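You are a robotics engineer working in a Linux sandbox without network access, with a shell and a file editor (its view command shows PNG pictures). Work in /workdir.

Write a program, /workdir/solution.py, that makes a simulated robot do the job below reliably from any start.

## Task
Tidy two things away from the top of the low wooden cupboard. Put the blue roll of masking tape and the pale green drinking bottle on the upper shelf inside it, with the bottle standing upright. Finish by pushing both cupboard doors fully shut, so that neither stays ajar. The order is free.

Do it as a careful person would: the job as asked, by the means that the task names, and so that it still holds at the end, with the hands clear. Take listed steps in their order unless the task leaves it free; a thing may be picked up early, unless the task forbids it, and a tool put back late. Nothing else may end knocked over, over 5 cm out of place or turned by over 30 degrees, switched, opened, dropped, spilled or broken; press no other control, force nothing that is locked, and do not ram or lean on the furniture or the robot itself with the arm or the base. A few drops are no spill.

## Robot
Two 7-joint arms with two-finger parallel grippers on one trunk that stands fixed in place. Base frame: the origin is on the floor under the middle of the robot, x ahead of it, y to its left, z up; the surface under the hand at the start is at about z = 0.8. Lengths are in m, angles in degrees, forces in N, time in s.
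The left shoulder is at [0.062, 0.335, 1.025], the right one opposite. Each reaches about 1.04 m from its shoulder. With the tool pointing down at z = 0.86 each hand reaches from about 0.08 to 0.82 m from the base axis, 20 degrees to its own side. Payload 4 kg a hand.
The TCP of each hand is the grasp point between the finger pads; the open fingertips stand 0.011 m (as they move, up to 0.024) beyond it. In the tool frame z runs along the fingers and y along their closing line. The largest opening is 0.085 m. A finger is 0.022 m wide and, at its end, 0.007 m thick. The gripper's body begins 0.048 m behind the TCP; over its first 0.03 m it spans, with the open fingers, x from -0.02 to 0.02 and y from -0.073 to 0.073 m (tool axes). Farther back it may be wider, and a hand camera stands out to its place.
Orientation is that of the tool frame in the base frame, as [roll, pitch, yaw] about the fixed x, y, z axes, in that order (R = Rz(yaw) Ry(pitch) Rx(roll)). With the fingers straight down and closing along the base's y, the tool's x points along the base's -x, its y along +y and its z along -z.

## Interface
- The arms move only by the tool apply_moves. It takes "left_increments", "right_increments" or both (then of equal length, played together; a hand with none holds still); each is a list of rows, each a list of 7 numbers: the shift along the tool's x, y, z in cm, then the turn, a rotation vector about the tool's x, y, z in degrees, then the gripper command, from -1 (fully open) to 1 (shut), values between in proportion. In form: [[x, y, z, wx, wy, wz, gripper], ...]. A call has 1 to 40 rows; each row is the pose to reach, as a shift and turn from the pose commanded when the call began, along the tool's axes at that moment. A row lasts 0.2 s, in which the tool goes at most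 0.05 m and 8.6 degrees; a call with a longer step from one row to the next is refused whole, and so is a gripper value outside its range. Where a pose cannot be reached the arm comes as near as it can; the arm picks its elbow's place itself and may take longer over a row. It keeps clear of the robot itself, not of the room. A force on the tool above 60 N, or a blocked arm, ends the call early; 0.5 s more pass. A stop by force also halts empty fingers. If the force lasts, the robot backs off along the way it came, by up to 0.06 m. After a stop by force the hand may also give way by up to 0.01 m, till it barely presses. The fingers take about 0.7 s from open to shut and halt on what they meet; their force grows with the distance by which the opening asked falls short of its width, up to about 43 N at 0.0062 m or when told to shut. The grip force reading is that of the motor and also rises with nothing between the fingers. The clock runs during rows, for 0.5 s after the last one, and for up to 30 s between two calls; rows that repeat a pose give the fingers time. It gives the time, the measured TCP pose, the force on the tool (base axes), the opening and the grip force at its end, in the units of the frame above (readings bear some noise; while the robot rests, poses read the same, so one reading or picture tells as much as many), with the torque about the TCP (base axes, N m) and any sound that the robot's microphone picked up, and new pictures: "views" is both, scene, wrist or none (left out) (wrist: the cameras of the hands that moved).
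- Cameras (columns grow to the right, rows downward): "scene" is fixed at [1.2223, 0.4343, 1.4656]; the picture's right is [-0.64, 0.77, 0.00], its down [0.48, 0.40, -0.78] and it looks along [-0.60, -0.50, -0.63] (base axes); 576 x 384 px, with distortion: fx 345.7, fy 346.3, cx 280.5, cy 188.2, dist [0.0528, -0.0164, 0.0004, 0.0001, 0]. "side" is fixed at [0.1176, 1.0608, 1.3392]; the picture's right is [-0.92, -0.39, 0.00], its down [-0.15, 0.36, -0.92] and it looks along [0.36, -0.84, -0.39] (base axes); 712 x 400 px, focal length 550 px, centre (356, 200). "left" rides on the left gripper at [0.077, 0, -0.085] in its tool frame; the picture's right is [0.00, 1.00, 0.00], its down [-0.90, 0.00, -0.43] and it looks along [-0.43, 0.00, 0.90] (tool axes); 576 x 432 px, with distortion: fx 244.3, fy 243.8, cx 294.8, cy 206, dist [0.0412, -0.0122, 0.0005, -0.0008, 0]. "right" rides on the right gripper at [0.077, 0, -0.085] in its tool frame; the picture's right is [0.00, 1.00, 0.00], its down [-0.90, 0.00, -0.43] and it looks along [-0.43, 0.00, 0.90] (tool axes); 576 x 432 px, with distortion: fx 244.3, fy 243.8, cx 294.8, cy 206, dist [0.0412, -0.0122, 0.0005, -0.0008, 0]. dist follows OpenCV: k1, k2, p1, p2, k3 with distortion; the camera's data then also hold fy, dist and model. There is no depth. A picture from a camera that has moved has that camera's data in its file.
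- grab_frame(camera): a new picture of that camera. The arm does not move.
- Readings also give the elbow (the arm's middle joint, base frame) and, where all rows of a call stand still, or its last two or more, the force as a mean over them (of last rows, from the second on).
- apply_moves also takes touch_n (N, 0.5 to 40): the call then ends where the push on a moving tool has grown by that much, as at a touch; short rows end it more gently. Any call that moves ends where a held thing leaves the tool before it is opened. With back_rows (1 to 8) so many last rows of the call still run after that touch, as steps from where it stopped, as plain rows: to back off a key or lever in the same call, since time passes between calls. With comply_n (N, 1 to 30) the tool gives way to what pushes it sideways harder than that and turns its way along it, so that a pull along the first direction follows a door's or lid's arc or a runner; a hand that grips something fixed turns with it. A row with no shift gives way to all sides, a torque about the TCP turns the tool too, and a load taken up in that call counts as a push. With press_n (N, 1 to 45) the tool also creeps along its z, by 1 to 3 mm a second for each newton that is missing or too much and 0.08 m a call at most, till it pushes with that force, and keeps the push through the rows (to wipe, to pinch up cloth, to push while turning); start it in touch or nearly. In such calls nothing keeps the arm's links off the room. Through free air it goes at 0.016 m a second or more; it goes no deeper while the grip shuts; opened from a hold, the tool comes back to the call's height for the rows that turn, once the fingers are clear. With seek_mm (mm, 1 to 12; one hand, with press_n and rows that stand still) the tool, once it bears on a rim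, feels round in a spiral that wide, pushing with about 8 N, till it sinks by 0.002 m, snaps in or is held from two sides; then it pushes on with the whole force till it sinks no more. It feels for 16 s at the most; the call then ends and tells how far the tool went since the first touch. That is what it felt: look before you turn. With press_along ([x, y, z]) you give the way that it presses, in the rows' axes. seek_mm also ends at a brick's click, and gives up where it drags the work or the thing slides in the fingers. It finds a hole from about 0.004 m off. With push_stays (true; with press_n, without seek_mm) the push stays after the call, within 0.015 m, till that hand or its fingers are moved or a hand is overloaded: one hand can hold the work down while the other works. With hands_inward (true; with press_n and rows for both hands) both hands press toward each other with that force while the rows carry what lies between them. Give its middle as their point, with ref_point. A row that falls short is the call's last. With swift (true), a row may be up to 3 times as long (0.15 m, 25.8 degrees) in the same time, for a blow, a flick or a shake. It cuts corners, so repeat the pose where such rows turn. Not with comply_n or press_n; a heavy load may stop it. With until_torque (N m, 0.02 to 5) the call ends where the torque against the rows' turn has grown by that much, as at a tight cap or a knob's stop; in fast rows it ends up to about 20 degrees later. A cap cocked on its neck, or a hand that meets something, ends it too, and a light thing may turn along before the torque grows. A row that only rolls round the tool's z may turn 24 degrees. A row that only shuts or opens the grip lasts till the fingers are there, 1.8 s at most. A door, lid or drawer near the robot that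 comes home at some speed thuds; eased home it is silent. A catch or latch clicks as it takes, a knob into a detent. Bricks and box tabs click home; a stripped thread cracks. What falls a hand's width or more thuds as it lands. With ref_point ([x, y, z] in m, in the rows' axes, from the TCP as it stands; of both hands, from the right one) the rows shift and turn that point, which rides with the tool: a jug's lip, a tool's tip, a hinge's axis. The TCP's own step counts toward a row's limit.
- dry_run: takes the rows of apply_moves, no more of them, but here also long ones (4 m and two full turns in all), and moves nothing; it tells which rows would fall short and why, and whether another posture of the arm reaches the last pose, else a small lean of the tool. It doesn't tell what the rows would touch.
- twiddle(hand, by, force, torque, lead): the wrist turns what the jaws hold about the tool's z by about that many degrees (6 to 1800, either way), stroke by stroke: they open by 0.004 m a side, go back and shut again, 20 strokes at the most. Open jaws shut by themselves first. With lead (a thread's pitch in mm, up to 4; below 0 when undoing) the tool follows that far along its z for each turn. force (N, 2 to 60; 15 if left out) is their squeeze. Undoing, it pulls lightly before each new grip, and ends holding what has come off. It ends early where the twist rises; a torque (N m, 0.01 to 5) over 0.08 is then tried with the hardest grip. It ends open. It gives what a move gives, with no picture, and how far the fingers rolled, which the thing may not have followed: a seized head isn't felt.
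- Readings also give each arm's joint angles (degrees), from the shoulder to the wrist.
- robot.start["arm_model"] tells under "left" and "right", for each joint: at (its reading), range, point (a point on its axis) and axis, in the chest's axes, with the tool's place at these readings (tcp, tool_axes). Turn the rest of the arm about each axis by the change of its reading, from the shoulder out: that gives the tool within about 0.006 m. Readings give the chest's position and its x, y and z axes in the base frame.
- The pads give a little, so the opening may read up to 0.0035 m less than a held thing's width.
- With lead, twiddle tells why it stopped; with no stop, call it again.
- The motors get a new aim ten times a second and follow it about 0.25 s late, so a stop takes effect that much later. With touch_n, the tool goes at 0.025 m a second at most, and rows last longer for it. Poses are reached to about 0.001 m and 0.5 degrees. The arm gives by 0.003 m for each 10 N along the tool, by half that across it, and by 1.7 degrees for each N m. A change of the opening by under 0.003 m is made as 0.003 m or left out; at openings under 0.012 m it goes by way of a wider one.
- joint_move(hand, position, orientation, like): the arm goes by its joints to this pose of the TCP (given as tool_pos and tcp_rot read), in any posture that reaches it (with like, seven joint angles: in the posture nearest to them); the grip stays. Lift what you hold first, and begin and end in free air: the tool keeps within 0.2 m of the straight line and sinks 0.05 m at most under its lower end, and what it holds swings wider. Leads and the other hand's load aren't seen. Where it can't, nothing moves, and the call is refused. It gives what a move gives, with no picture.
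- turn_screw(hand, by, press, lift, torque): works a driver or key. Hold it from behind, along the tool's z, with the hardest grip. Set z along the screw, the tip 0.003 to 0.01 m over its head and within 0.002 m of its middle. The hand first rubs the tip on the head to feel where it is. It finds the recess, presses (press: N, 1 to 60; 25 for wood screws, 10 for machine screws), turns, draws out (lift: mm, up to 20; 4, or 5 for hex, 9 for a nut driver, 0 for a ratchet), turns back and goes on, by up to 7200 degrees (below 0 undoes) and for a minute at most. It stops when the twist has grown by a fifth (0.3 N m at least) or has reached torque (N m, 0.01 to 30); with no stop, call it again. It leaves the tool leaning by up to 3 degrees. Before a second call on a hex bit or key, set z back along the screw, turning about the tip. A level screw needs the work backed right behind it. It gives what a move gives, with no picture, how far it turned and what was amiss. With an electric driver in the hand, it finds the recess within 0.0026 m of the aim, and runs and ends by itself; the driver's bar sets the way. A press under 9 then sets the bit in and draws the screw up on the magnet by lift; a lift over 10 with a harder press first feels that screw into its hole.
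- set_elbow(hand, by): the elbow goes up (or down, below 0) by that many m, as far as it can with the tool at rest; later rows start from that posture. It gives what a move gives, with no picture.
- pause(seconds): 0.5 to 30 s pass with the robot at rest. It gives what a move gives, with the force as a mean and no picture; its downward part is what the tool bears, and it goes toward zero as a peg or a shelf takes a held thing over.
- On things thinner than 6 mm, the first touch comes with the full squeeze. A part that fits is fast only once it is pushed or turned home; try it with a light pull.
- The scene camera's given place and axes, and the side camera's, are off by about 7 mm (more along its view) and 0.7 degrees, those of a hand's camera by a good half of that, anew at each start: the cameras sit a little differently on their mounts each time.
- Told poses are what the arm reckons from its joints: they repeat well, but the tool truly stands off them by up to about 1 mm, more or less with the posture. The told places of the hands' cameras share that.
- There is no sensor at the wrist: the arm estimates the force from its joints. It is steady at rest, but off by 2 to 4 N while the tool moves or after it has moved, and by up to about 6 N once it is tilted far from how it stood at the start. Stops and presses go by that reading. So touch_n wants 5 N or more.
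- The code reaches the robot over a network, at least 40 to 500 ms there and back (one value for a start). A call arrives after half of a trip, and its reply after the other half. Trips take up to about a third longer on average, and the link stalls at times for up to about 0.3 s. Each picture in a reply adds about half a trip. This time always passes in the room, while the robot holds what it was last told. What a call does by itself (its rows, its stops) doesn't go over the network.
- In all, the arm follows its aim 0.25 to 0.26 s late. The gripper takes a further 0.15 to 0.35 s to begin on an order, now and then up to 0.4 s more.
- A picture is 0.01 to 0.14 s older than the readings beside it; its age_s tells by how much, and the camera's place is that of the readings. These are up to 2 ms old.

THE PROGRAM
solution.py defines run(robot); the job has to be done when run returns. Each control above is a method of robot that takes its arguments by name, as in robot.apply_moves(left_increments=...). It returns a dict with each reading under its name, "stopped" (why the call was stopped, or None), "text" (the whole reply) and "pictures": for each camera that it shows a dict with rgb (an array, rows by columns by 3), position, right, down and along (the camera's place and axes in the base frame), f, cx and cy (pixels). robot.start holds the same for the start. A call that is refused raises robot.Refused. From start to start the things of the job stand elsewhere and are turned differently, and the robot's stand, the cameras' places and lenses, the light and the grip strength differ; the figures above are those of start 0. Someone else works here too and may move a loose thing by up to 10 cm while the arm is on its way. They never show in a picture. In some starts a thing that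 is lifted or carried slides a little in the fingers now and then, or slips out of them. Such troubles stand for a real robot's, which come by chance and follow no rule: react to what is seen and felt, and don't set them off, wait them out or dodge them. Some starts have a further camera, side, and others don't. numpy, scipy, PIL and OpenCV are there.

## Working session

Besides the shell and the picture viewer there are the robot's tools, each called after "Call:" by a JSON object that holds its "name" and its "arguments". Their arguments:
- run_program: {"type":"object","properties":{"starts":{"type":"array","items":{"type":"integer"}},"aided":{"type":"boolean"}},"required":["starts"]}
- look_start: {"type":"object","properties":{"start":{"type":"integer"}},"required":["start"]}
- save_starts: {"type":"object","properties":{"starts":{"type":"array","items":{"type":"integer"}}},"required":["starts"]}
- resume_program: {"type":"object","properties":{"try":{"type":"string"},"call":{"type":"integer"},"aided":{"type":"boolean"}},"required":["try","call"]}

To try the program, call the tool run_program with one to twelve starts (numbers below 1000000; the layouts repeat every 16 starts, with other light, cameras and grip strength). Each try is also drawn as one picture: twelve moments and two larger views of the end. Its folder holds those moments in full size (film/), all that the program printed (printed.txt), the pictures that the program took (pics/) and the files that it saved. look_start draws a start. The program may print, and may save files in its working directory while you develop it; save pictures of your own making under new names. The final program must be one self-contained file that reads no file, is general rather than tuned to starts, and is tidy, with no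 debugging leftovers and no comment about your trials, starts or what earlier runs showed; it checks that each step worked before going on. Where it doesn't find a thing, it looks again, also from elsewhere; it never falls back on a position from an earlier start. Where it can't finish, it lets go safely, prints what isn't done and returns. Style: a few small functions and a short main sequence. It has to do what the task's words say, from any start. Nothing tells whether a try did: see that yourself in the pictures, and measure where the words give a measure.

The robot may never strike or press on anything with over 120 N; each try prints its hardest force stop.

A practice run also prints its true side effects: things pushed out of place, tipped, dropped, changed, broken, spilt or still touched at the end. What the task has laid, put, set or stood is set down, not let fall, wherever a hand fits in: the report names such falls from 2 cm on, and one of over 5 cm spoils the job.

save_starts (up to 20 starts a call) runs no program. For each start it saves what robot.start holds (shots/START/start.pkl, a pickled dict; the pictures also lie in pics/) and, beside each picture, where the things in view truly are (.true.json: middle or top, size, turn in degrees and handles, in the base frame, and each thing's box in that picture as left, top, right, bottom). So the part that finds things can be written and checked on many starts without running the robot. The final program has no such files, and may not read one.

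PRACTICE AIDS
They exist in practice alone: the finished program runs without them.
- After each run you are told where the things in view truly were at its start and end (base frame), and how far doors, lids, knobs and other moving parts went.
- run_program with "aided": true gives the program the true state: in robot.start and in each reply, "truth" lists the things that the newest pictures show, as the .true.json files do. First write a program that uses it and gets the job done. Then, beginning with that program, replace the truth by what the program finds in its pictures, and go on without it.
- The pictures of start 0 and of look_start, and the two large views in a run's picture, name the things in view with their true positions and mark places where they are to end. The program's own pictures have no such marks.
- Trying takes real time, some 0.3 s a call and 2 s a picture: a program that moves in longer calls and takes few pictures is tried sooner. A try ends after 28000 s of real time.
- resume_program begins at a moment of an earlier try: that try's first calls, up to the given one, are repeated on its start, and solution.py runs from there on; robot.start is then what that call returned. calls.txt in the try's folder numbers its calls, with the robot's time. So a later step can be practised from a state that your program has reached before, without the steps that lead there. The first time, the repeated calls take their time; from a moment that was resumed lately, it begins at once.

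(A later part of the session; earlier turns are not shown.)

```bash
cd /workdir && cat src/e_job.py src/f_main.py src/z_dev.py; cat dev/build.sh
```

```text
# ---------------------------------------------------------------- moving the robot

HOME = np.radians([0, -3, 0, 58, 0, 103, 165])  # the hand high before its shoulder, its camera looking ahead


def rod(a, b, radius):
    """A box round the link from a to b."""
    x, y, z = b - a
    along = frame(*a, np.degrees(np.arctan2(y, x)), -np.degrees(np.arctan2(z, np.hypot(x, y))))
    return box(along, (-radius, -radius, -radius), (norm(b - a) + radius, radius, radius))


class Hand:
    """One of the robot's arms with its gripper and camera."""

    def __init__(self, job, name):
        self.job, self.robot, self.name = job, job.robot, name
        self.arm, self.asked = Arm(job.now, name), WIDEST
        self.camera_error, self.camera_match = camera_error(job.now["pictures"][name], self.pose)

    def reading(self, what):
        return self.job.now[f"{self.name}_{what}"]

    @property
    def pose(self):
        return placed(self.reading("tool_pos"), Rotation.from_euler("xyz", self.reading("tcp_rot"), degrees=True))

    @property
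    def posture(self):
        return np.radians(self.reading("joint angles"))

    def boxes(self, posture):
        (pose,), (points,), _ = self.arm.forward(posture[None])
        return [rod(points[1], points[3], 0.06), rod(points[3], points[5], 0.06),
                box(pose, (-0.07, -0.075, -0.3), (0.11, 0.075, 0.02))]

    def look(self):
        picture = self.robot.grab_frame(camera=self.name)["pictures"][self.name]
        if self.camera_match < 0.6 and self.asked == WIDEST:
            self.camera_error, self.camera_match = camera_error(picture, self.pose)
        view = View(picture, self.pose[:3, :3] @ self.camera_error)
        view.hide_fingers(self.pose, self.asked)
        return view

    def play(self, poses, **options):
        """Pass through the poses, one to a row; tells why that was stopped, if it was."""
        for first in range(0, len(poses), 40):
            local = inv(self.pose) @ poses[first:first + 40]
            turns = Rotation.from_matrix(local[:, :3, :3]).as_rotvec(degrees=True)
            rows = np.column_stack([100 * local[:, :3, 3], turns, np.full(len(local), 1 - 2 * self.asked / WIDEST)])
            self.job.now = self.robot.apply_moves(**{f"{self.name}_increments": rows.tolist()}, **options)
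            if self.job.now["stopped"]:
                return self.job.now["stopped"]
        return None

    def follow(self, poses, **options):
        stopped = self.play(poses, **options)
        if stopped or apart(self.pose, poses[-1]) > 0.02:
            raise Trouble(stopped or f"the {self.name} arm fell short")

    def move(self, *goals, step=0.03, **options):
        """Go straight from goal to goal."""
        for goal in goals:
            self.follow(straight(self.pose, goal, step, 200 * step), **options)

    def feel(self, goal, force):
        """Creep toward the goal; tells whether something pushed back with this force."""
        return bool(self.play(straight(self.pose, goal, 0.002, 2), touch_n=force))

    def grip(self, opening):
        self.asked = opening
        self.play(np.array([self.pose] * 2))

    def joint_step(self, q, halvings=3):
        """One move by the joints, or two of half the size where the robot refuses it."""
        pose = self.arm.forward(q[None])[0][0]
        angles = Rotation.from_matrix(pose[:3, :3]).as_euler("xyz", degrees=True)
        try:
            self.job.now = self.robot.joint_move(hand=self.name, position=pose[:3, 3].tolist(),
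                                                 orientation=angles.tolist(), like=np.degrees(q).tolist())
        except self.robot.Refused:
            if not halvings:
                raise
            self.joint_step((self.posture + q) / 2, halvings - 1)
            self.joint_step(q, halvings - 1)
        if self.job.now["stopped"]:
            raise Trouble(self.job.now["stopped"])

    def swing(self, goal):
        """Take the empty hand to a posture, clear of the room and the other arm."""
        other = self.job.other(self)
        boxes = TRUNK + other.boxes(other.posture) + (self.job.room.boxes() if self.job.room else UNSEEN)
        for corner in joint_path(self.arm, self.posture, goal, hand_spheres(self.asked), boxes, self.job.rng):
            for q in np.linspace(self.posture, corner, int(np.abs(corner - self.posture).max() / 0.7) + 2)[1:]:
                self.joint_step(q)

    def go_home(self, roll=HOME[6]):
        goal = np.append(HOME[:6], np.copysign(roll, self.posture[6]))
        if norm(self.pose - self.arm.forward(goal[None])[0][0]) > 0.1:
            self.swing(goal)


class Job:
    """The robot, its latest readings and what is known of the room."""

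    def __init__(self, robot):
        self.robot, self.now, self.room = robot, robot.start, None
        self.rng = np.random.default_rng(0)
        self.hands = [Hand(self, name) for name in ("left", "right")]  # the one last used comes first

    def other(self, hand):
        return self.hands[hand is self.hands[0]]

    def plan(self, hand, choices, legs_of):
        """A route for this hand while the other is at home: its least gap, hand, posture, choices and legs."""
        legs_of = partial(legs_of, TRUNK + self.other(hand).boxes(HOME))
        posture, route = best_route(hand.arm, hand.posture, choices, legs_of, self.rng)
        return least_gap(hand.arm, posture, route, legs_of), hand, posture, route, legs_of

    def begin(self, opening, choices, legs_of):
        """Take whichever hand has a good route to the start of it; gives the hand and the choices made."""
        best = self.plan(self.hands[0], choices, legs_of)
        for hand in (self.hands[1], None):
            if best[0] < GOOD_GAP:
                best = max(best, self.plan(hand or best[1], choices, legs_of), key=lambda plan: plan[0])
        gap, hand, posture, route, legs_of = best
        if gap < LEAST_GAP:
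            raise Trouble("neither arm has a clear route")
        self.hands = [hand, self.other(hand)]
        self.other(hand).go_home()
        hand.grip(opening)
        hand.swing(posture)
        if least_gap(hand.arm, hand.posture, route, legs_of) < gap / 2:
            raise Trouble(f"the {hand.name} arm did not get to its posture")
        return hand, route

    def look_at(self, aim, choices):
        hand, _ = self.begin(0, choices, partial(view_legs, aim, self.room.boxes()))
        return hand.look()


# ---------------------------------------------------------------- the job

PLAIN, FAINT = 0.6, 0.35  # the match that a thing needs to be found anew, and where it is expected
TRIES = 6


def look_round(job):
    """Look with both hands from high up, turning them until the cupboard shows; gives its pose and the views."""
    for roll in np.radians([165, 130, 95]):
        for hand in job.hands:
            hand.grip(0)
            hand.go_home(roll)
        views = [hand.look() for hand in job.hands]
        scene = View(job.robot.grab_frame(camera="scene")["pictures"]["scene"])
        cupboard, match = refine_cupboard(views, find_cupboard([scene, *views]))
        if match > FAINT:
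            return cupboard, views
    raise Trouble("the cupboard is not in sight")


def survey(job):
    """Find the cupboard, then its doors and what is on it and in it from the front."""
    cupboard, views = look_round(job)
    door_sweep = box(cupboard, (-0.6, 0, 0), (0.6, DOOR_WIDTH, TOP))
    job.room = Room(cupboard, {}, [door_sweep], dict.fromkeys(THINGS))
    front = job.look_at(cupboard @ frame(0, -0.2, 0.62), FROM_FRONT)
    views = [front, *views]
    cupboard, match = refine_cupboard(views, cupboard)
    doors = {side: door_angle(views, cupboard, side) for side in DOORS.values()}
    if min(match, *(match for _, match in doors.values())) < FAINT:
        raise Trouble("the cupboard and its doors don't show well")
    clutter = (find_clutter(front, cupboard, RED, 0.3, TOP, 0.065, (-HALF_WIDTH, BACK), (HALF_WIDTH, FRONT))
               + find_clutter(front, cupboard, WOODEN, 0.2, SHELF, 0.08, (-0.37, -0.25), (0.37, SHELF_FRONT)))
    job.room = Room(cupboard, {side: angle for side, (angle, _) in doors.items()}, clutter,
                    {thing: on_top(cupboard, views, thing) for thing in THINGS})


def on_top(cupboard, views, thing):
    """Where the first view that shows the thing has it on the cupboard's top, or None."""
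    middle = cupboard @ frame(0, (FRONT + BACK) / 2, TOP)
    finds = (find_thing(view, thing, middle, HALF_WIDTH, (FRONT - BACK) / 2) for view in views)
    return next((pose for pose, match in finds if match > PLAIN), None)


def still_at(view, thing, expected, leeway):
    """Where the view shows the thing standing close to the expected pose, or None."""
    pose, match = find_thing(view, thing, expected, 0.04, 0.04)
    return pose if match > FAINT and apart(pose, expected) < leeway else None


def seek(job, thing):
    """Unless the thing's place is known, look for it from one viewpoint after the other."""
    room = job.room
    for x, z, choices in ((0, 0.62, FROM_FRONT), (-0.2, TOP, FROM_ABOVE), (0.2, TOP, FROM_ABOVE)):
        if room.waiting[thing] is None:
            view = job.look_at(room.cupboard @ frame(x, -0.2, z), choices)
            room.waiting[thing] = on_top(room.cupboard, [view], thing)
    if room.waiting[thing] is None:
        raise Trouble(f"the {thing.name} is not in sight")


def close_in(room, hand, thing, route):
    """Bring the fingers round the thing, looking at each station where it is now; gives the stations and its place."""
    for station, leeway in (("above", 0.025), ("ready", 0.008), ("near", 0.008), ("grasp", 0.012)):
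        at, place = shelving_poses(room, thing, **route)
        hand.move(at[station], **(dict(step=0.005, touch_n=15) if station == "grasp" else {}))
        room.waiting[thing] = still_at(hand.look(), thing, room.waiting[thing], leeway)
        if room.waiting[thing] is None:
            raise Trouble(f"the {thing.name} is no longer where it was")
    return at, place


def carry_in(hand, thing, at, passed):
    """Lift the gripped thing and lower it until the shelf bears it, noting the stations passed."""
    for station, step in (("lifted", 0.01), ("high", 0.015), ("low", 0.03), ("hover", 0.015)):
        if abs(hand.reading("opening") - thing.grip_width) > 0.006:
            raise Trouble(f"the {thing.name} is not between the fingers")
        hand.move(at[station], step=step)
        passed.append(at[station])
    if not hand.feel(frame(z=-0.025) @ at["down"], 7):
        raise Trouble("the shelf was not felt")


def back_out(room, hand, thing, passed):
    """Return over the top by the stations passed, set down whatever is in the fingers, and open them."""
    _, y, z, _ = (inv(room.cupboard) @ hand.pose)[:, 3]
    if y > FRONT - thing.radius or z < TOP:
        hand.move(*(frame(z=0.07 * (pose[2, 3] > TOP)) @ pose for pose in reversed(passed)))
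    if hand.asked == 0 and hand.reading("opening") > 0.008:
        hand.feel(frame(z=-0.2) @ hand.pose, 7)
    hand.grip(thing.opening)


def withdraw(hand, thing, at, place):
    """Open the fingers and leave the cupboard; gives where the thing is seen to stand, or None."""
    hand.grip(thing.opening)
    pose = None
    for station, step in (("clear", 0.015), ("low", 0.03)):
        hand.move(at[station], step=step)
        if pose is None:
            pose = still_at(hand.look(), thing, place, 0.035)
    hand.move(at["high"])
    return pose


def shelve(job, thing):
    room = job.room
    seek(job, thing)
    hand, route = job.begin(thing.opening, shelving_choices(thing), partial(shelving_legs, room, thing))
    above, passed = hand.pose, []
    try:
        at, place = close_in(room, hand, thing, route)
        hand.grip(0)
        carry_in(hand, thing, at, passed)
    except Trouble:
        back_out(room, hand, thing, passed)
        hand.move(frame(z=max(0, above[2, 3] - hand.pose[2, 3])) @ hand.pose, above, step=0.015)
        room.waiting[thing] = on_top(room.cupboard, [hand.look()], thing)
        raise
    room.waiting[thing] = None
    pose = withdraw(hand, thing, at, place)
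    if pose is None:
        raise Trouble(f"the {thing.name} does not stand where it was set")
    del room.waiting[thing]
    room.clutter.append(thing.box(pose))


def shut(job, side):
    """Push a door along its arc with the fingertips, then on until it bears against the cupboard."""
    room = job.room
    hand, route = job.begin(0, PUSH_CHOICES, partial(push_legs, room, side))
    planned, (angle, match) = room.doors[side], door_angle([hand.look()], room.cupboard, side)
    if match > FAINT:
        room.doors[side] = angle
    if abs(room.doors[side] - planned) > 8:
        raise Trouble("the door is no longer where it was")
    above, behind, _, clear = push_poses(room, side, **route)
    arc = np.array([push_pose(room, side, angle, 0, **route) for angle in np.linspace(room.doors[side] + 5, 6, 40)])
    hand.move(behind, arc[0], step=0.015)
    hand.follow(arc[1:])
    borne = hand.feel(push_pose(room, side, 0, -0.035, **route), 12)
    miss = apart(hand.pose, push_pose(room, side, 0, 0, **route))
    hand.move(clear)
    if not borne or miss > 0.02:
        raise Trouble("the door did not come home")
    room.doors[side] = 0


def succeeds(job, name, step):
    for _ in range(TRIES):
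        try:
            step(job)
            return True
        except (Trouble, job.robot.Refused) as trouble:
            print(f"Trying to {name}: {trouble}")
    return False


def run(robot):
    job = Job(robot)
    steps = {"find the cupboard": survey,
             **{f"shelve the {thing.name}": partial(shelve, thing=thing) for thing in THINGS},
             **{f"shut the {name} door": partial(shut, side=side) for name, side in DOORS.items()},
             "draw the arm back": lambda job: job.hands[0].go_home()}
    for done, (name, step) in enumerate(steps.items()):
        if not succeeds(job, name, step):
            print("Not done:", ", ".join(list(steps)[done:]))
            return
    print("Done.")


# ================= dev hooks
import builtins, pickle, time
_S = dict(n=0, truth={}, job=None)
NAMES = {BOTTLE: 'green drinking bottle', TAPE: 'masking tape'}
np.set_printoptions(precision=3, suppress=True, linewidth=200)


def log(*a):
    with open('log.txt', 'a') as f:
        builtins.print(f"{_S['job'].now['clock']:.1f}" if _S['job'] else '', *a, file=f)


def print(*a):
    log('PRINT', *a)
    builtins.print(*[str(x)[:130] for x in a])


def _wrap(owner, name, after):
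    old = owner[name] if isinstance(owner, dict) else getattr(owner, name)
    def new(*a, **k):
        r = old(*a, **k)
        after(r, *a, **k)
        return r
    owner.__setitem__(name, new) if isinstance(owner, dict) else setattr(owner, name, new)


class Spy:
    def __init__(self, robot):
        self.r, self.start, self.Refused = robot, robot.start, robot.Refused
        th = {t['name']: t for t in robot.start.get('truth', [])}
        _S['C'] = None
        if th:
            a, b = (np.array(th[f'{s} store cupboard door']['pivot'][:2]) for s in ('left', 'right'))
            _S['C'] = frame(*(a + b) / 2, 0, th['top store cupboard shelf']['yaw'] + 180)
    def grab_frame(self, camera):
        r = self.r.grab_frame(camera=camera)
        _S['truth'] = th = {t['name']: t for t in r.get('truth', [])}
        _S['n'] += 1
        job = _S['job']; hand = next((h for h in job.hands if h.name == camera), None)
        pickle.dump(dict(pic=r['pictures'][camera], truth=th, tool=hand and hand.pose, hand=camera, tag=str(_S['n']), cupboard=_S['C'],
                         opening=hand and hand.asked, est=job.room and job.room.cupboard), open(f"snap_{_S['n']:03d}_{camera}.pkl", 'wb'))
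        log('snap', _S['n'], camera, {k[:8]: (v.get('centre'), v.get('tilt', v.get('now'))) for k, v in th.items() if k in NAMES.values() or 'door' in k})
        return r
    def _say(self, h, r, *what):
        log(h, *what, 'p', r[h + '_tool_pos'], 'q', np.round(r[h + '_joint angles']), 'F', r[h + '_ft_force'], 'op', r[h + '_opening'], (r['stopped'] or '')[:90],
            [l for l in r['text'].split('\n') if 'sound' in l or 'heard' in l or 'click' in l or 'thud' in l])
    def apply_moves(self, **k):
        r = self.r.apply_moves(**k)
        h = 'left' if 'left_increments' in k else 'right'
        self._say(h, r, 'rows', len(k[h + '_increments']), k.get('touch_n', ''))
        return r
    def joint_move(self, **k):
        try:
            r = self.r.joint_move(**k)
        except self.Refused as e:
            log('REFUSED', np.round(k['like']), e)
            raise
        dq = np.abs(np.array(r[k['hand'] + '_joint angles']) - k['like']).max()
        self._say(k['hand'], r, 'jm', np.round(k['like']), 'BIGDQ' if dq > 20 else '')
        return r


def _cup(r, views, rough):
    if _S['C'] is not None:
        D = inv(_S['C']) @ r[0]
        log('CUPBOARD', len(views), f"{D[0,3]*1000:.0f} {D[1,3]*1000:.0f} {np.degrees(np.arctan2(D[1,0],D[0,0])):.1f} score {r[1]:.2f}")
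    else:
        log('CUPBOARD', len(views), r[0][:2, 3], f'{r[1]:.2f}')


def _thing(r, view, thing, middle, across, deep):
    t = _S['truth'].get(NAMES[thing])
    log('THING', thing.name, 'wide' if across > .1 else f'shift {1000*apart(r[0], middle):.0f}', f'score {r[1]:.2f}', 'err', f"{1000*norm(r[0][:2,3]-t['centre'][:2]):.0f}" if t else '-')


G = globals()
_wrap(G, 'refine_cupboard', _cup)
_wrap(G, 'find_thing', _thing)
_wrap(G, 'door_angle', lambda r, views, c, side: log('DOOR', side, len(views), '%.1f %.2f' % r))
_wrap(G, 'find_clutter', lambda r, v, c, *a: log('CLUTTER', [(inv(c) @ inv(b[0]))[:2, 3].round(2).tolist() + b[1][:2].round(2).tolist() for b in r]))
_wrap(Job, 'plan', lambda r, *a: log('PLAN', r[1].name, round(r[0], 3), np.degrees(r[2]).round(), {k: round(float(v), 3) for k, v in r[3].items()}))
def _feel(r, hand, goal, force):
    if force == 7 and _S['C'] is not None:
        hand.robot.grab_frame(camera=hand.name)
    log('FEEL', r, force, 'left to go %.1f' % (1000 * apart(hand.pose, goal)), {k[:5]: (v['foot_top_z'][0], v.get('tilt')) for k, v in _S['truth'].items() if k in NAMES.values()} if force == 7 else '')
_wrap(Hand, 'feel', _feel)
_wrap(Job, '__init__', lambda r, job, robot: _S.update(job=job))
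_run = run


def run(robot):
    t0 = time.process_time()
    _run(Spy(robot))
    log('CPU', round(time.process_time() - t0))
cd /workdir; cat src/a_head.py src/b_things.py src/c_plan.py src/d_see.py src/e_job.py src/f_main.py > solution.py
[ "$1" = final ] || cat src/z_dev.py >> solution.py
python3 -c "import solution"; wc -l solution.py
```

```bash
cd /workdir && for s in 7 20; do echo == $s; grep -n -B6 -A12 "left the tool" runs/017_start$s/log.txt | cut -c1-260 | head -34; done
```

```text
== 7
42-71.2 THING bottle shift 0 score 0.71 err 2
43-71.2 left rows 15 15 p [0.4926, 0.0289, 0.9268] q [-10.  46. -17. 117.  90. -58. -18.] F [2.7, 0.3, 0.0] op 0.0852  []
44-75.5 snap 8 left {'masking ': ([0.746, -0.156, 0.812], 0), 'green dr': ([0.491, 0.025, 0.899], 0), 'left sto': ([0.778, 0.624, 0.441], 60.0), 'right st': ([0.367, 0.211, 0.441], 60.0)}
45-75.5 THING bottle shift 2 score 0.68 err 1
46-75.5 left rows 2  p [0.492, 0.0288, 0.9269] q [-10.  46. -17. 117.  90. -58. -18.] F [2.8, -0.1, -0.1] op 0.0677  []
47-78.6 left rows 5  p [0.4926, 0.0296, 0.9735] q [-11.  40. -18. 117.  93. -59. -27.] F [2.3, 1.2, 1.2] op 0.0648  []
48:80.4 left rows 31  p [0.6357, 0.349, 0.9723] q [-35.  41.  -5. 110.  88. -64. -32.] F [-0.2, 0.9, 1.2] op 0.0476 stopped in row 24 (left hand): the held thing left the tool; the commanded pose is now the []
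49-86.8 left rows 12  p [0.492, 0.028, 1.0413] q [-12.  31. -19. 114.  98. -60. -39.] F [3.5, -0.8, -2.7] op 0.0473  []
50-90.1 left rows 40 7 p [0.4915, 0.0285, 0.9856] q [-12.  38. -19. 116.  94. -58. -28.] F [1.1, -0.1, -1.8] op 0.0473 stopped in row 32 (left hand): the force on the tool changed by as much as was asked; the  []
51-97.2 snap 9 left {'masking ': ([0.746, -0.156, 0.812], 0), 'green dr': ([0.491, -0.016, 0.902], 11), 'left sto': ([0.778, 0.624, 0.441], 60.0), 'right st': ([0.367, 0.211, 0.441], 60.0)}
52-97.2 FEEL True 7 left to go 144.3 {'maski': (0.8, 0), 'green': (0.796, 11)}
53-97.2 left rows 2  p [0.4917, 0.0285, 0.9856] q [-12.  38. -19. 116.  94. -58. -28.] F [2.4, -0.2, 0.6] op 0.0848  []
54-99.5 left rows 7  p [0.4919, 0.0279, 1.0762] q [-13.  27. -20. 112. 100. -62. -46.] F [2.5, -0.1, 0.0] op 0.0848  []
55-101.8 left rows 12  p [0.4725, 0.2011, 1.0759] q [-32.  27. -11. 109. 116. -83. -44.] F [2.4, -0.3, 0.1] op 0.0848  []
56-105.0 snap 10 left {'masking ': ([0.746, -0.156, 0.812], 0), 'green dr': ([0.488, -0.033, 0.899], 0), 'left sto': ([0.778, 0.624, 0.441], 60.0), 'right st': ([0.367, 0.211, 0.441], 60.0)}
57-105.0 THING bottle wide score 0.81 err 3
58:105.0 PRINT Trying to shelve the bottle: stopped in row 24 (left hand): the held thing left the tool; the commanded pose is now the measured one
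59-105.0 PLAN left 0.035 [ -4.  26.  15. 112. 106. -89. -41.] {'pitch': 18.323, 'side': -0.89, 'pick_yaw': -129.156, 'lift': 0.067, 'high_x': -0.05, 'high_y': 0.072, 'high_yaw': -106.338, 'low_x': -0.081, 'low_y': 0.114, 'low_yaw': -119.56, 'x': 0.011, 'y': -0
60-105.0 left rows 2  p [0.4727, 0.2006, 1.076] q [-32.  27. -11. 109. 116. -83. -44.] F [2.4, -0.3, 0.2] op 0.0848  []
61-120.2 left jm [-16.  13.  -4. 111. 109. -79. -42.]  p [0.4591, 0.1202, 1.1456] q [-16.  13.  -4. 111. 109. -78. -42.] F [1.3, -1.1, 1.1] op 0.0848  []
62-122.9 left jm [-12.  15.   5. 111. 103. -83. -42.]  p [0.4817, 0.137, 1.1606] q [-12.  15.   4. 111. 104. -83. -42.] F [0.8, -0.3, -0.5] op 0.0848  []
63-124.3 left jm [ -4.  26.  15. 112. 106. -89. -41.]  p [0.4723, 0.1403, 1.0767] q [ -6.  26.  13. 112. 107. -88. -41.] F [3.0, -1.0, -0.7] op 0.0848  []
64-125.8 left rows 1  p [0.4723, 0.1402, 1.077] q [ -6.  25.  13. 112. 107. -88. -41.] F [3.4, -1.4, -0.4] op 0.0848  []
65-127.1 snap 11 left {'masking ': ([0.746, -0.156, 0.812], 0), 'green dr': ([0.488, -0.033, 0.899], 0), 'left sto': ([0.778, 0.624, 0.441], 60.0), 'right st': ([0.367, 0.211, 0.441], 60.0)}
66-127.1 THING bottle shift 0 score 0.79 err 2
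67-127.1 left rows 5  p [0.4749, 0.112, 0.9567] q [ -5.  41.   9. 118. 100. -81. -22.] F [2.4, 0.3, 0.5] op 0.0848  []
68-129.4 snap 12 left {'masking ': ([0.746, -0.156, 0.812], 0), 'green dr': ([0.488, -0.033, 0.899], 0), 'left sto': ([0.778, 0.624, 0.441], 60.0), 'right st': ([0.367, 0.211, 0.441], 60.0)}
69-129.4 THING bottle shift 1 score 0.76 err 2
70-129.4 left rows 3  p [0.4818, 0.0396, 0.9424] q [  4.  42.   6. 118.  90. -74. -22.] F [3.3, -0.8, 0.0] op 0.0848  []
== 20
42-70.4 snap 7 left {'masking ': ([0.617, -0.01, 0.812], 0), 'green dr': ([0.933, 0.089, 0.899], 0), 'left sto': ([0.778, 0.624, 0.441], 60.0), 'right st': ([0.367, 0.211, 0.441], 60.0)}
43-70.4 THING bottle shift 1 score 0.78 err 1
44-70.4 left rows 15 15 p [0.931, 0.0915, 0.9267] q [  4.  68.   4.  51.  81. -42. -66.] F [2.7, -0.8, -2.4] op 0.0853  []
45-74.4 snap 8 left {'masking ': ([0.617, -0.01, 0.812], 0), 'green dr': ([0.933, 0.089, 0.899], 0), 'left sto': ([0.778, 0.624, 0.441], 60.0), 'right st': ([0.367, 0.211, 0.441], 60.0)}
46-74.4 THING bottle shift 1 score 0.70 err 1
47-74.4 left rows 2  p [0.9308, 0.0911, 0.9278] q [  4.  68.   4.  52.  80. -42. -66.] F [3.3, -0.3, -2.9] op 0.0691  []
48:77.0 left rows 5  p [0.9311, 0.0893, 0.9811] q [  5.  64.   6.  50.  85. -43. -73.] F [2.0, -1.8, -2.0] op 0.0556 stopped in row 5 (left hand): the held thing left the tool; the commanded pose is now the  []
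49-79.7 left rows 40 7 p [0.9316, 0.0887, 0.9837] q [  5.  64.   6.  50.  85. -43. -73.] F [2.8, -1.8, -0.8] op 0.0521 stopped in row 6 (left hand): the force on the tool changed by as much as was asked; the c []
50-81.5 snap 9 left {'masking ': ([0.617, -0.01, 0.812], 0), 'green dr': ([0.931, 0.086, 0.9], 2), 'left sto': ([0.778, 0.624, 0.441], 60.0), 'right st': ([0.367, 0.211, 0.441], 60.0)}
51-81.5 FEEL True 7 left to go 202.6 {'maski': (0.8, 0), 'green': (0.799, 2)}
52-81.5 left rows 2  p [0.9312, 0.0897, 0.9817] q [  5.  64.   6.  50.  85. -43. -73.] F [3.4, -1.6, -3.4] op 0.0848  []
53-83.5 left rows 7  p [0.9313, 0.0892, 1.0759] q [  6.  58.  12.  45.  93. -46. -90.] F [3.2, -1.5, -2.8] op 0.0848  []
54-85.6 left rows 12  p [0.8138, 0.2177, 1.0779] q [ -6.  42.   8.  78.  87. -55. -66.] F [3.6, -2.8, -3.7] op 0.0848  []
55-88.7 snap 10 left {'masking ': ([0.617, -0.01, 0.812], 0), 'green dr': ([0.928, 0.084, 0.899], 0), 'left sto': ([0.778, 0.624, 0.441], 60.0), 'right st': ([0.367, 0.211, 0.441], 60.0)}
56-88.7 THING bottle wide score 0.79 err 2
57:88.7 PRINT Trying to shelve the bottle: stopped in row 5 (left hand): the held thing left the tool; the commanded pose is now the measured one
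58-88.7 PLAN left 0.035 [ -5.  43.   8.  78.  86. -56. -65.] {'pitch': 18.307, 'side': -0.153, 'pick_yaw': -91.748, 'lift': 0.045, 'high_x': -0.006, 'high_y': 0.071, 'high_yaw': -98.358, 'low_x': 0.005, 'low_y': 0.157, 'low_yaw': -92.047, 'x': -0.042, 'y': -0.
59-88.7 left rows 2  p [0.814, 0.2175, 1.0777] q [ -6.  42.   8.  78.  87. -55. -66.] F [3.4, -2.5, -3.4] op 0.0848  []
60-106.3 left jm [ -5.  36.  12.  75.  87. -53. -68.]  p [0.82, 0.2464, 1.1691] q [ -5.  36.  11.  75.  88. -53. -68.] F [2.4, -1.3, -3.7] op 0.0848  []
61-108.6 left jm [ -3.  36.  13.  74.  86. -56. -63.]  p [0.8168, 0.2302, 1.1881] q [ -3.  36.  14.  74.  86. -56. -63.] F [2.7, -1.6, -2.8] op 0.0848  []
62-109.7 left jm [ -5.  43.   8.  78.  86. -56. -65.]  p [0.809, 0.2113, 1.0768] q [ -5.  42.   8.  79.  86. -56. -65.] F [2.9, -1.7, -3.6] op 0.0848  []
63-110.9 left rows 1  p [0.8103, 0.2116, 1.0776] q [ -5.  43.   8.  78.  86. -57. -65.] F [1.6, -1.6, -3.1] op 0.0848  []
64-111.9 snap 11 left {'masking ': ([0.617, -0.01, 0.812], 0), 'green dr': ([0.928, 0.084, 0.899], 0), 'left sto': ([0.778, 0.624, 0.441], 60.0), 'right st': ([0.367, 0.211, 0.441], 60.0)}
65-111.9 THING bottle shift 1 score 0.80 err 2
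66-111.9 left rows 5  p [0.8306, 0.1881, 0.957] q [ -5.  55.   5.  78.  77. -54. -50.] F [3.2, -1.4, -2.3] op 0.0848  []
67-114.0 snap 12 left {'masking ': ([0.617, -0.01, 0.812], 0), 'green dr': ([0.928, 0.084, 0.899], 0), 'left sto': ([0.778, 0.624, 0.441], 60.0), 'right st': ([0.367, 0.211, 0.441], 60.0)}
68-114.0 THING bottle shift 1 score 0.78 err 2
69-114.0 left rows 3  p [0.8784, 0.139, 0.9414] q [  0.  61.   4.  67.  76. -49. -56.] F [1.9, -1.7, -2.7] op 0.0848  []
```

```bash
cd /workdir && for s in 12 21; do echo == $s; grep -n -B5 -A8 "rows.*left the tool" runs/017_start$s/log.txt | cut -c1-240 | head -34; done; ls runs/017_start7; cat runs/017_start7/printed.txt | head -40
```

```text
== 12
74-130.0 left rows 11 15 p [0.6055, -0.0309, 0.8288] q [ 24.  44. -10. 104.  -2.  -6.  12.] F [0.4, 0.8, -0.4] op 0.0446  []
75-133.0 snap 14 left {'masking ': ([0.584, -0.072, 0.812], 0), 'green dr': ([0.827, 0.115, 0.548], 0), 'left sto': ([0.779, 0.623, 0.441], 60.0), 'right st': ([0.367, 0.211, 0.441], 60.0)}
76-133.0 THING tape shift 1 score 0.85 err 1
77-133.0 left rows 2  p [0.6063, -0.0307, 0.8292] q [ 24.  44. -10. 104.  -2.  -6.  12.] F [-0.2, 0.7, 0.3] op 0.0195  []
78-134.8 left rows 5  p [0.6054, -0.0302, 0.8757] q [ 24.  39. -10. 103.  -2.  -0.  12.] F [2.2, 3.8, -2.2] op 0.0195  []
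79:136.5 left rows 40  p [0.6311, 0.098, 0.8751] q [  8.  36. -14. 110.   0.  -5.  13.] F [1.3, 1.0, -0.2] op 0.0 stopped in row 9 (left hand): the held thing left the tool; the commanded pose is now the  []
80-138.8 left rows 2  p [0.6312, 0.098, 0.8751] q [  8.  36. -14. 110.   0.  -5.  13.] F [1.3, 1.2, -0.9] op 0.0439  []
81-140.6 left rows 11  p [0.6309, 0.0985, 1.0399] q [  6.  21. -17.  98.  -1.  23.  12.] F [0.5, 1.5, -0.9] op 0.0439  []
82-143.4 left rows 8  p [0.5447, 0.0194, 1.0385] q [ 12.  16. -21. 105.  -0.  21.  10.] F [0.6, 0.9, -1.6] op 0.0439  []
83-145.6 snap 15 left {'masking ': ([0.608, 0.03, 0.812], 0), 'green dr': ([0.827, 0.115, 0.548], 0), 'left sto': ([0.779, 0.623, 0.441], 60.0), 'right st': ([0.367, 0.211, 0.441], 60.0)}
84-145.6 THING tape wide score 0.90 err 2
85-145.6 PRINT Trying to shelve the tape: stopped in row 9 (left hand): the held thing left the tool; the commanded pose is now the measured one
86-145.6 PLAN left 0.032 [ -3.  12. -26. 112.  -7.  16.  17.] {'pitch': 48.157, 'side': 0.577, 'pick_yaw': -76.599, 'lift': 0.046, 'high_x': 0.01, 'high_y': 0.086, 'high_yaw': -93.237, 'low_x': -0.096, 'low_y': 0.117, 'low_yaw': -85.494, 'x
87-145.6 left rows 2  p [0.545, 0.0195, 1.0383] q [ 12.  16. -21. 104.  -1.  21.  10.] F [1.0, 0.7, -1.8] op 0.0439  []
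== 21
88-182.6 right rows 11 15 p [0.4498, -0.5612, 0.8294] q [  20.   44.   40.  112.   17.   31. -103.] F [2.4, 1.1, 0.9] op 0.0445  []
89-186.2 snap 14 right {'masking ': ([0.494, -0.579, 0.812], 0), 'green dr': ([0.616, -0.453, 0.548], 0), 'left sto': ([0.941, -0.06, 0.441], 60.0), 'right st': ([0.359, -0.06, 0.441], 60.0)}
90-186.2 THING tape shift 1 score 0.80 err 2
91-186.2 right rows 2  p [0.4497, -0.561, 0.8299] q [  20.   44.   40.  112.   17.   32. -103.] F [1.7, 2.2, 3.2] op 0.019  []
92-188.6 right rows 5  p [0.4483, -0.562, 0.8739] q [  21.   38.   42.  111.   18.   36. -100.] F [1.4, 2.9, -0.8] op 0.019  []
93:190.4 right rows 32  p [0.4556, -0.3371, 0.8741] q [  49.   39.   38.  108.   15.   52. -118.] F [1.1, -0.2, 1.4] op 0.0 stopped in row 16 (right hand): the held thing left the tool; the commanded pose is now th []
94-194.2 right rows 2  p [0.4556, -0.3367, 0.8738] q [  49.   39.   38.  108.   15.   52. -118.] F [1.7, 0.2, 1.4] op 0.0435  []
95-196.0 right rows 12  p [0.4559, -0.3364, 1.0402] q [  53.   24.   42.   94.   20.   77. -110.] F [0.7, 0.8, 0.7] op 0.0435  []
96-199.2 right rows 10  p [0.469, -0.4832, 1.0384] q [ 35.  25.  46.  94.  20.  70. -98.] F [1.8, 1.4, 0.8] op 0.0435  []
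97-202.0 snap 15 right {'masking ': ([0.506, -0.373, 0.812], 0), 'green dr': ([0.616, -0.453, 0.548], 0), 'left sto': ([0.941, -0.06, 0.441], 60.0), 'right st': ([0.359, -0.06, 0.441], 60.0)}
98-202.0 THING tape wide score 0.74 err 2
99-202.0 PRINT Trying to shelve the tape: stopped in row 16 (right hand): the held thing left the tool; the commanded pose is now the measured one
100-202.0 PLAN right 0.036 [  46.   22.   19.   95.   35.   71. -108.] {'pitch': 50.112, 'side': 0.816, 'pick_yaw': -65.451, 'lift': 0.046, 'high_x': -0.098, 'high_y': 0.115, 'high_yaw': -40.328, 'low_x': 0.113, 'low_y': 0.134, 'low_yaw': -
101-202.0 right rows 2  p [0.4689, -0.4829, 1.0387] q [ 35.  25.  46.  94.  20.  70. -98.] F [1.7, 1.5, 0.7] op 0.0435  []
--
113-228.5 THING tape shift 0 score 0.89 err 2
114-228.5 right rows 11 15 p [0.5415, -0.3448, 0.8285] q [  39.   43.   25.  110.   42.   35. -123.] F [0.1, 0.3, 1.3] op 0.0435  []
115-232.1 snap 19 right {'masking ': ([0.506, -0.373, 0.812], 0), 'green dr': ([0.616, -0.453, 0.548], 0), 'left sto': ([0.941, -0.06, 0.441], 60.0), 'right st': ([0.359, -0.06, 0.441], 60.0)}
116-232.1 THING tape shift 1 score 0.84 err 2
117-232.1 right rows 2  p [0.5414, -0.3448, 0.8289] q [  39.   43.   25.  110.   42.   35. -123.] F [0.3, -0.4, 2.9] op 0.0204  []
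118:234.4 right rows 5  p [0.5417, -0.3448, 0.8643] q [  39.   39.   24.  108.   41.   40. -119.] F [1.3, 2.0, 0.5] op 0.0 stopped in row 4 (right hand): the held thing left the tool; the commanded pose is now the []
119-236.1 right rows 2  p [0.5418, -0.3448, 0.8643] q [  39.   39.   24.  108.   41.   40. -119.] F [1.0, 2.4, 0.4] op 0.0439  []
120-237.9 right rows 12  p [0.5418, -0.3447, 1.0387] q [  38.   22.   22.   96.   35.   64. -100.] F [0.5, 0.6, 0.2] op 0.0439  []
121-241.2 right rows 6  p [0.5079, -0.2738, 1.038] q [  47.   22.   20.   95.   34.   71. -108.] F [1.3, 0.5, 1.1] op 0.0439  []
122-243.2 snap 20 right {'masking ': ([0.503, -0.369, 0.812], 0), 'green dr': ([0.616, -0.453, 0.548], 0), 'left sto': ([0.941, -0.06, 0.441], 60.0), 'right st': ([0.359, -0.06, 0.441], 60.0)}
123-243.2 THING tape wide score 0.92 err 2
124-243.2 PRINT Trying to shelve the tape: stopped in row 4 (right hand): the held thing left the tool; the commanded pose is now the measured one
125-243.2 PLAN right 0.035 [  56.   30.   43.   86.   14.   84. -112.] {'pitch': 54.554, 'side': -0.833, 'pick_yaw': -94.18, 'lift': 0.045, 'high_x': -0.036, 'high_y': 0.094, 'high_yaw': -46.0, 'low_x': 0.073, 'low_y': 0.144, 'low_yaw': -25
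126-243.2 right rows 2  p [0.5086, -0.2736, 1.0382] q [  47.   22.   20.   95.   35.   71. -108.] F [0.4, -0.1, 1.5] op 0.0439  []
calls.txt
film
film.png
log.txt
pics
printed.txt
snap_001_left.pkl
snap_002_right.pkl
snap_003_scene.pkl
snap_004_left.pkl
snap_005_left.pkl
snap_006_left.pkl
snap_007_left.pkl
snap_008_left.pkl
snap_009_left.pkl
snap_010_left.pkl
snap_011_left.pkl
snap_012_left.pkl
snap_013_left.pkl
snap_014_left.pkl
snap_015_left.pkl
snap_016_left.pkl
snap_017_left.pkl
snap_018_left.pkl
snap_019_left.pkl
snap_020_left.pkl
snap_021_left.pkl
snap_022_left.pkl
snap_023_right.pkl
snap_024_left.pkl
solution.py
Trying to shelve the bottle: stopped in row 24 (left hand): the held thing left the tool; the commanded pose is now the measured o
Done.
```

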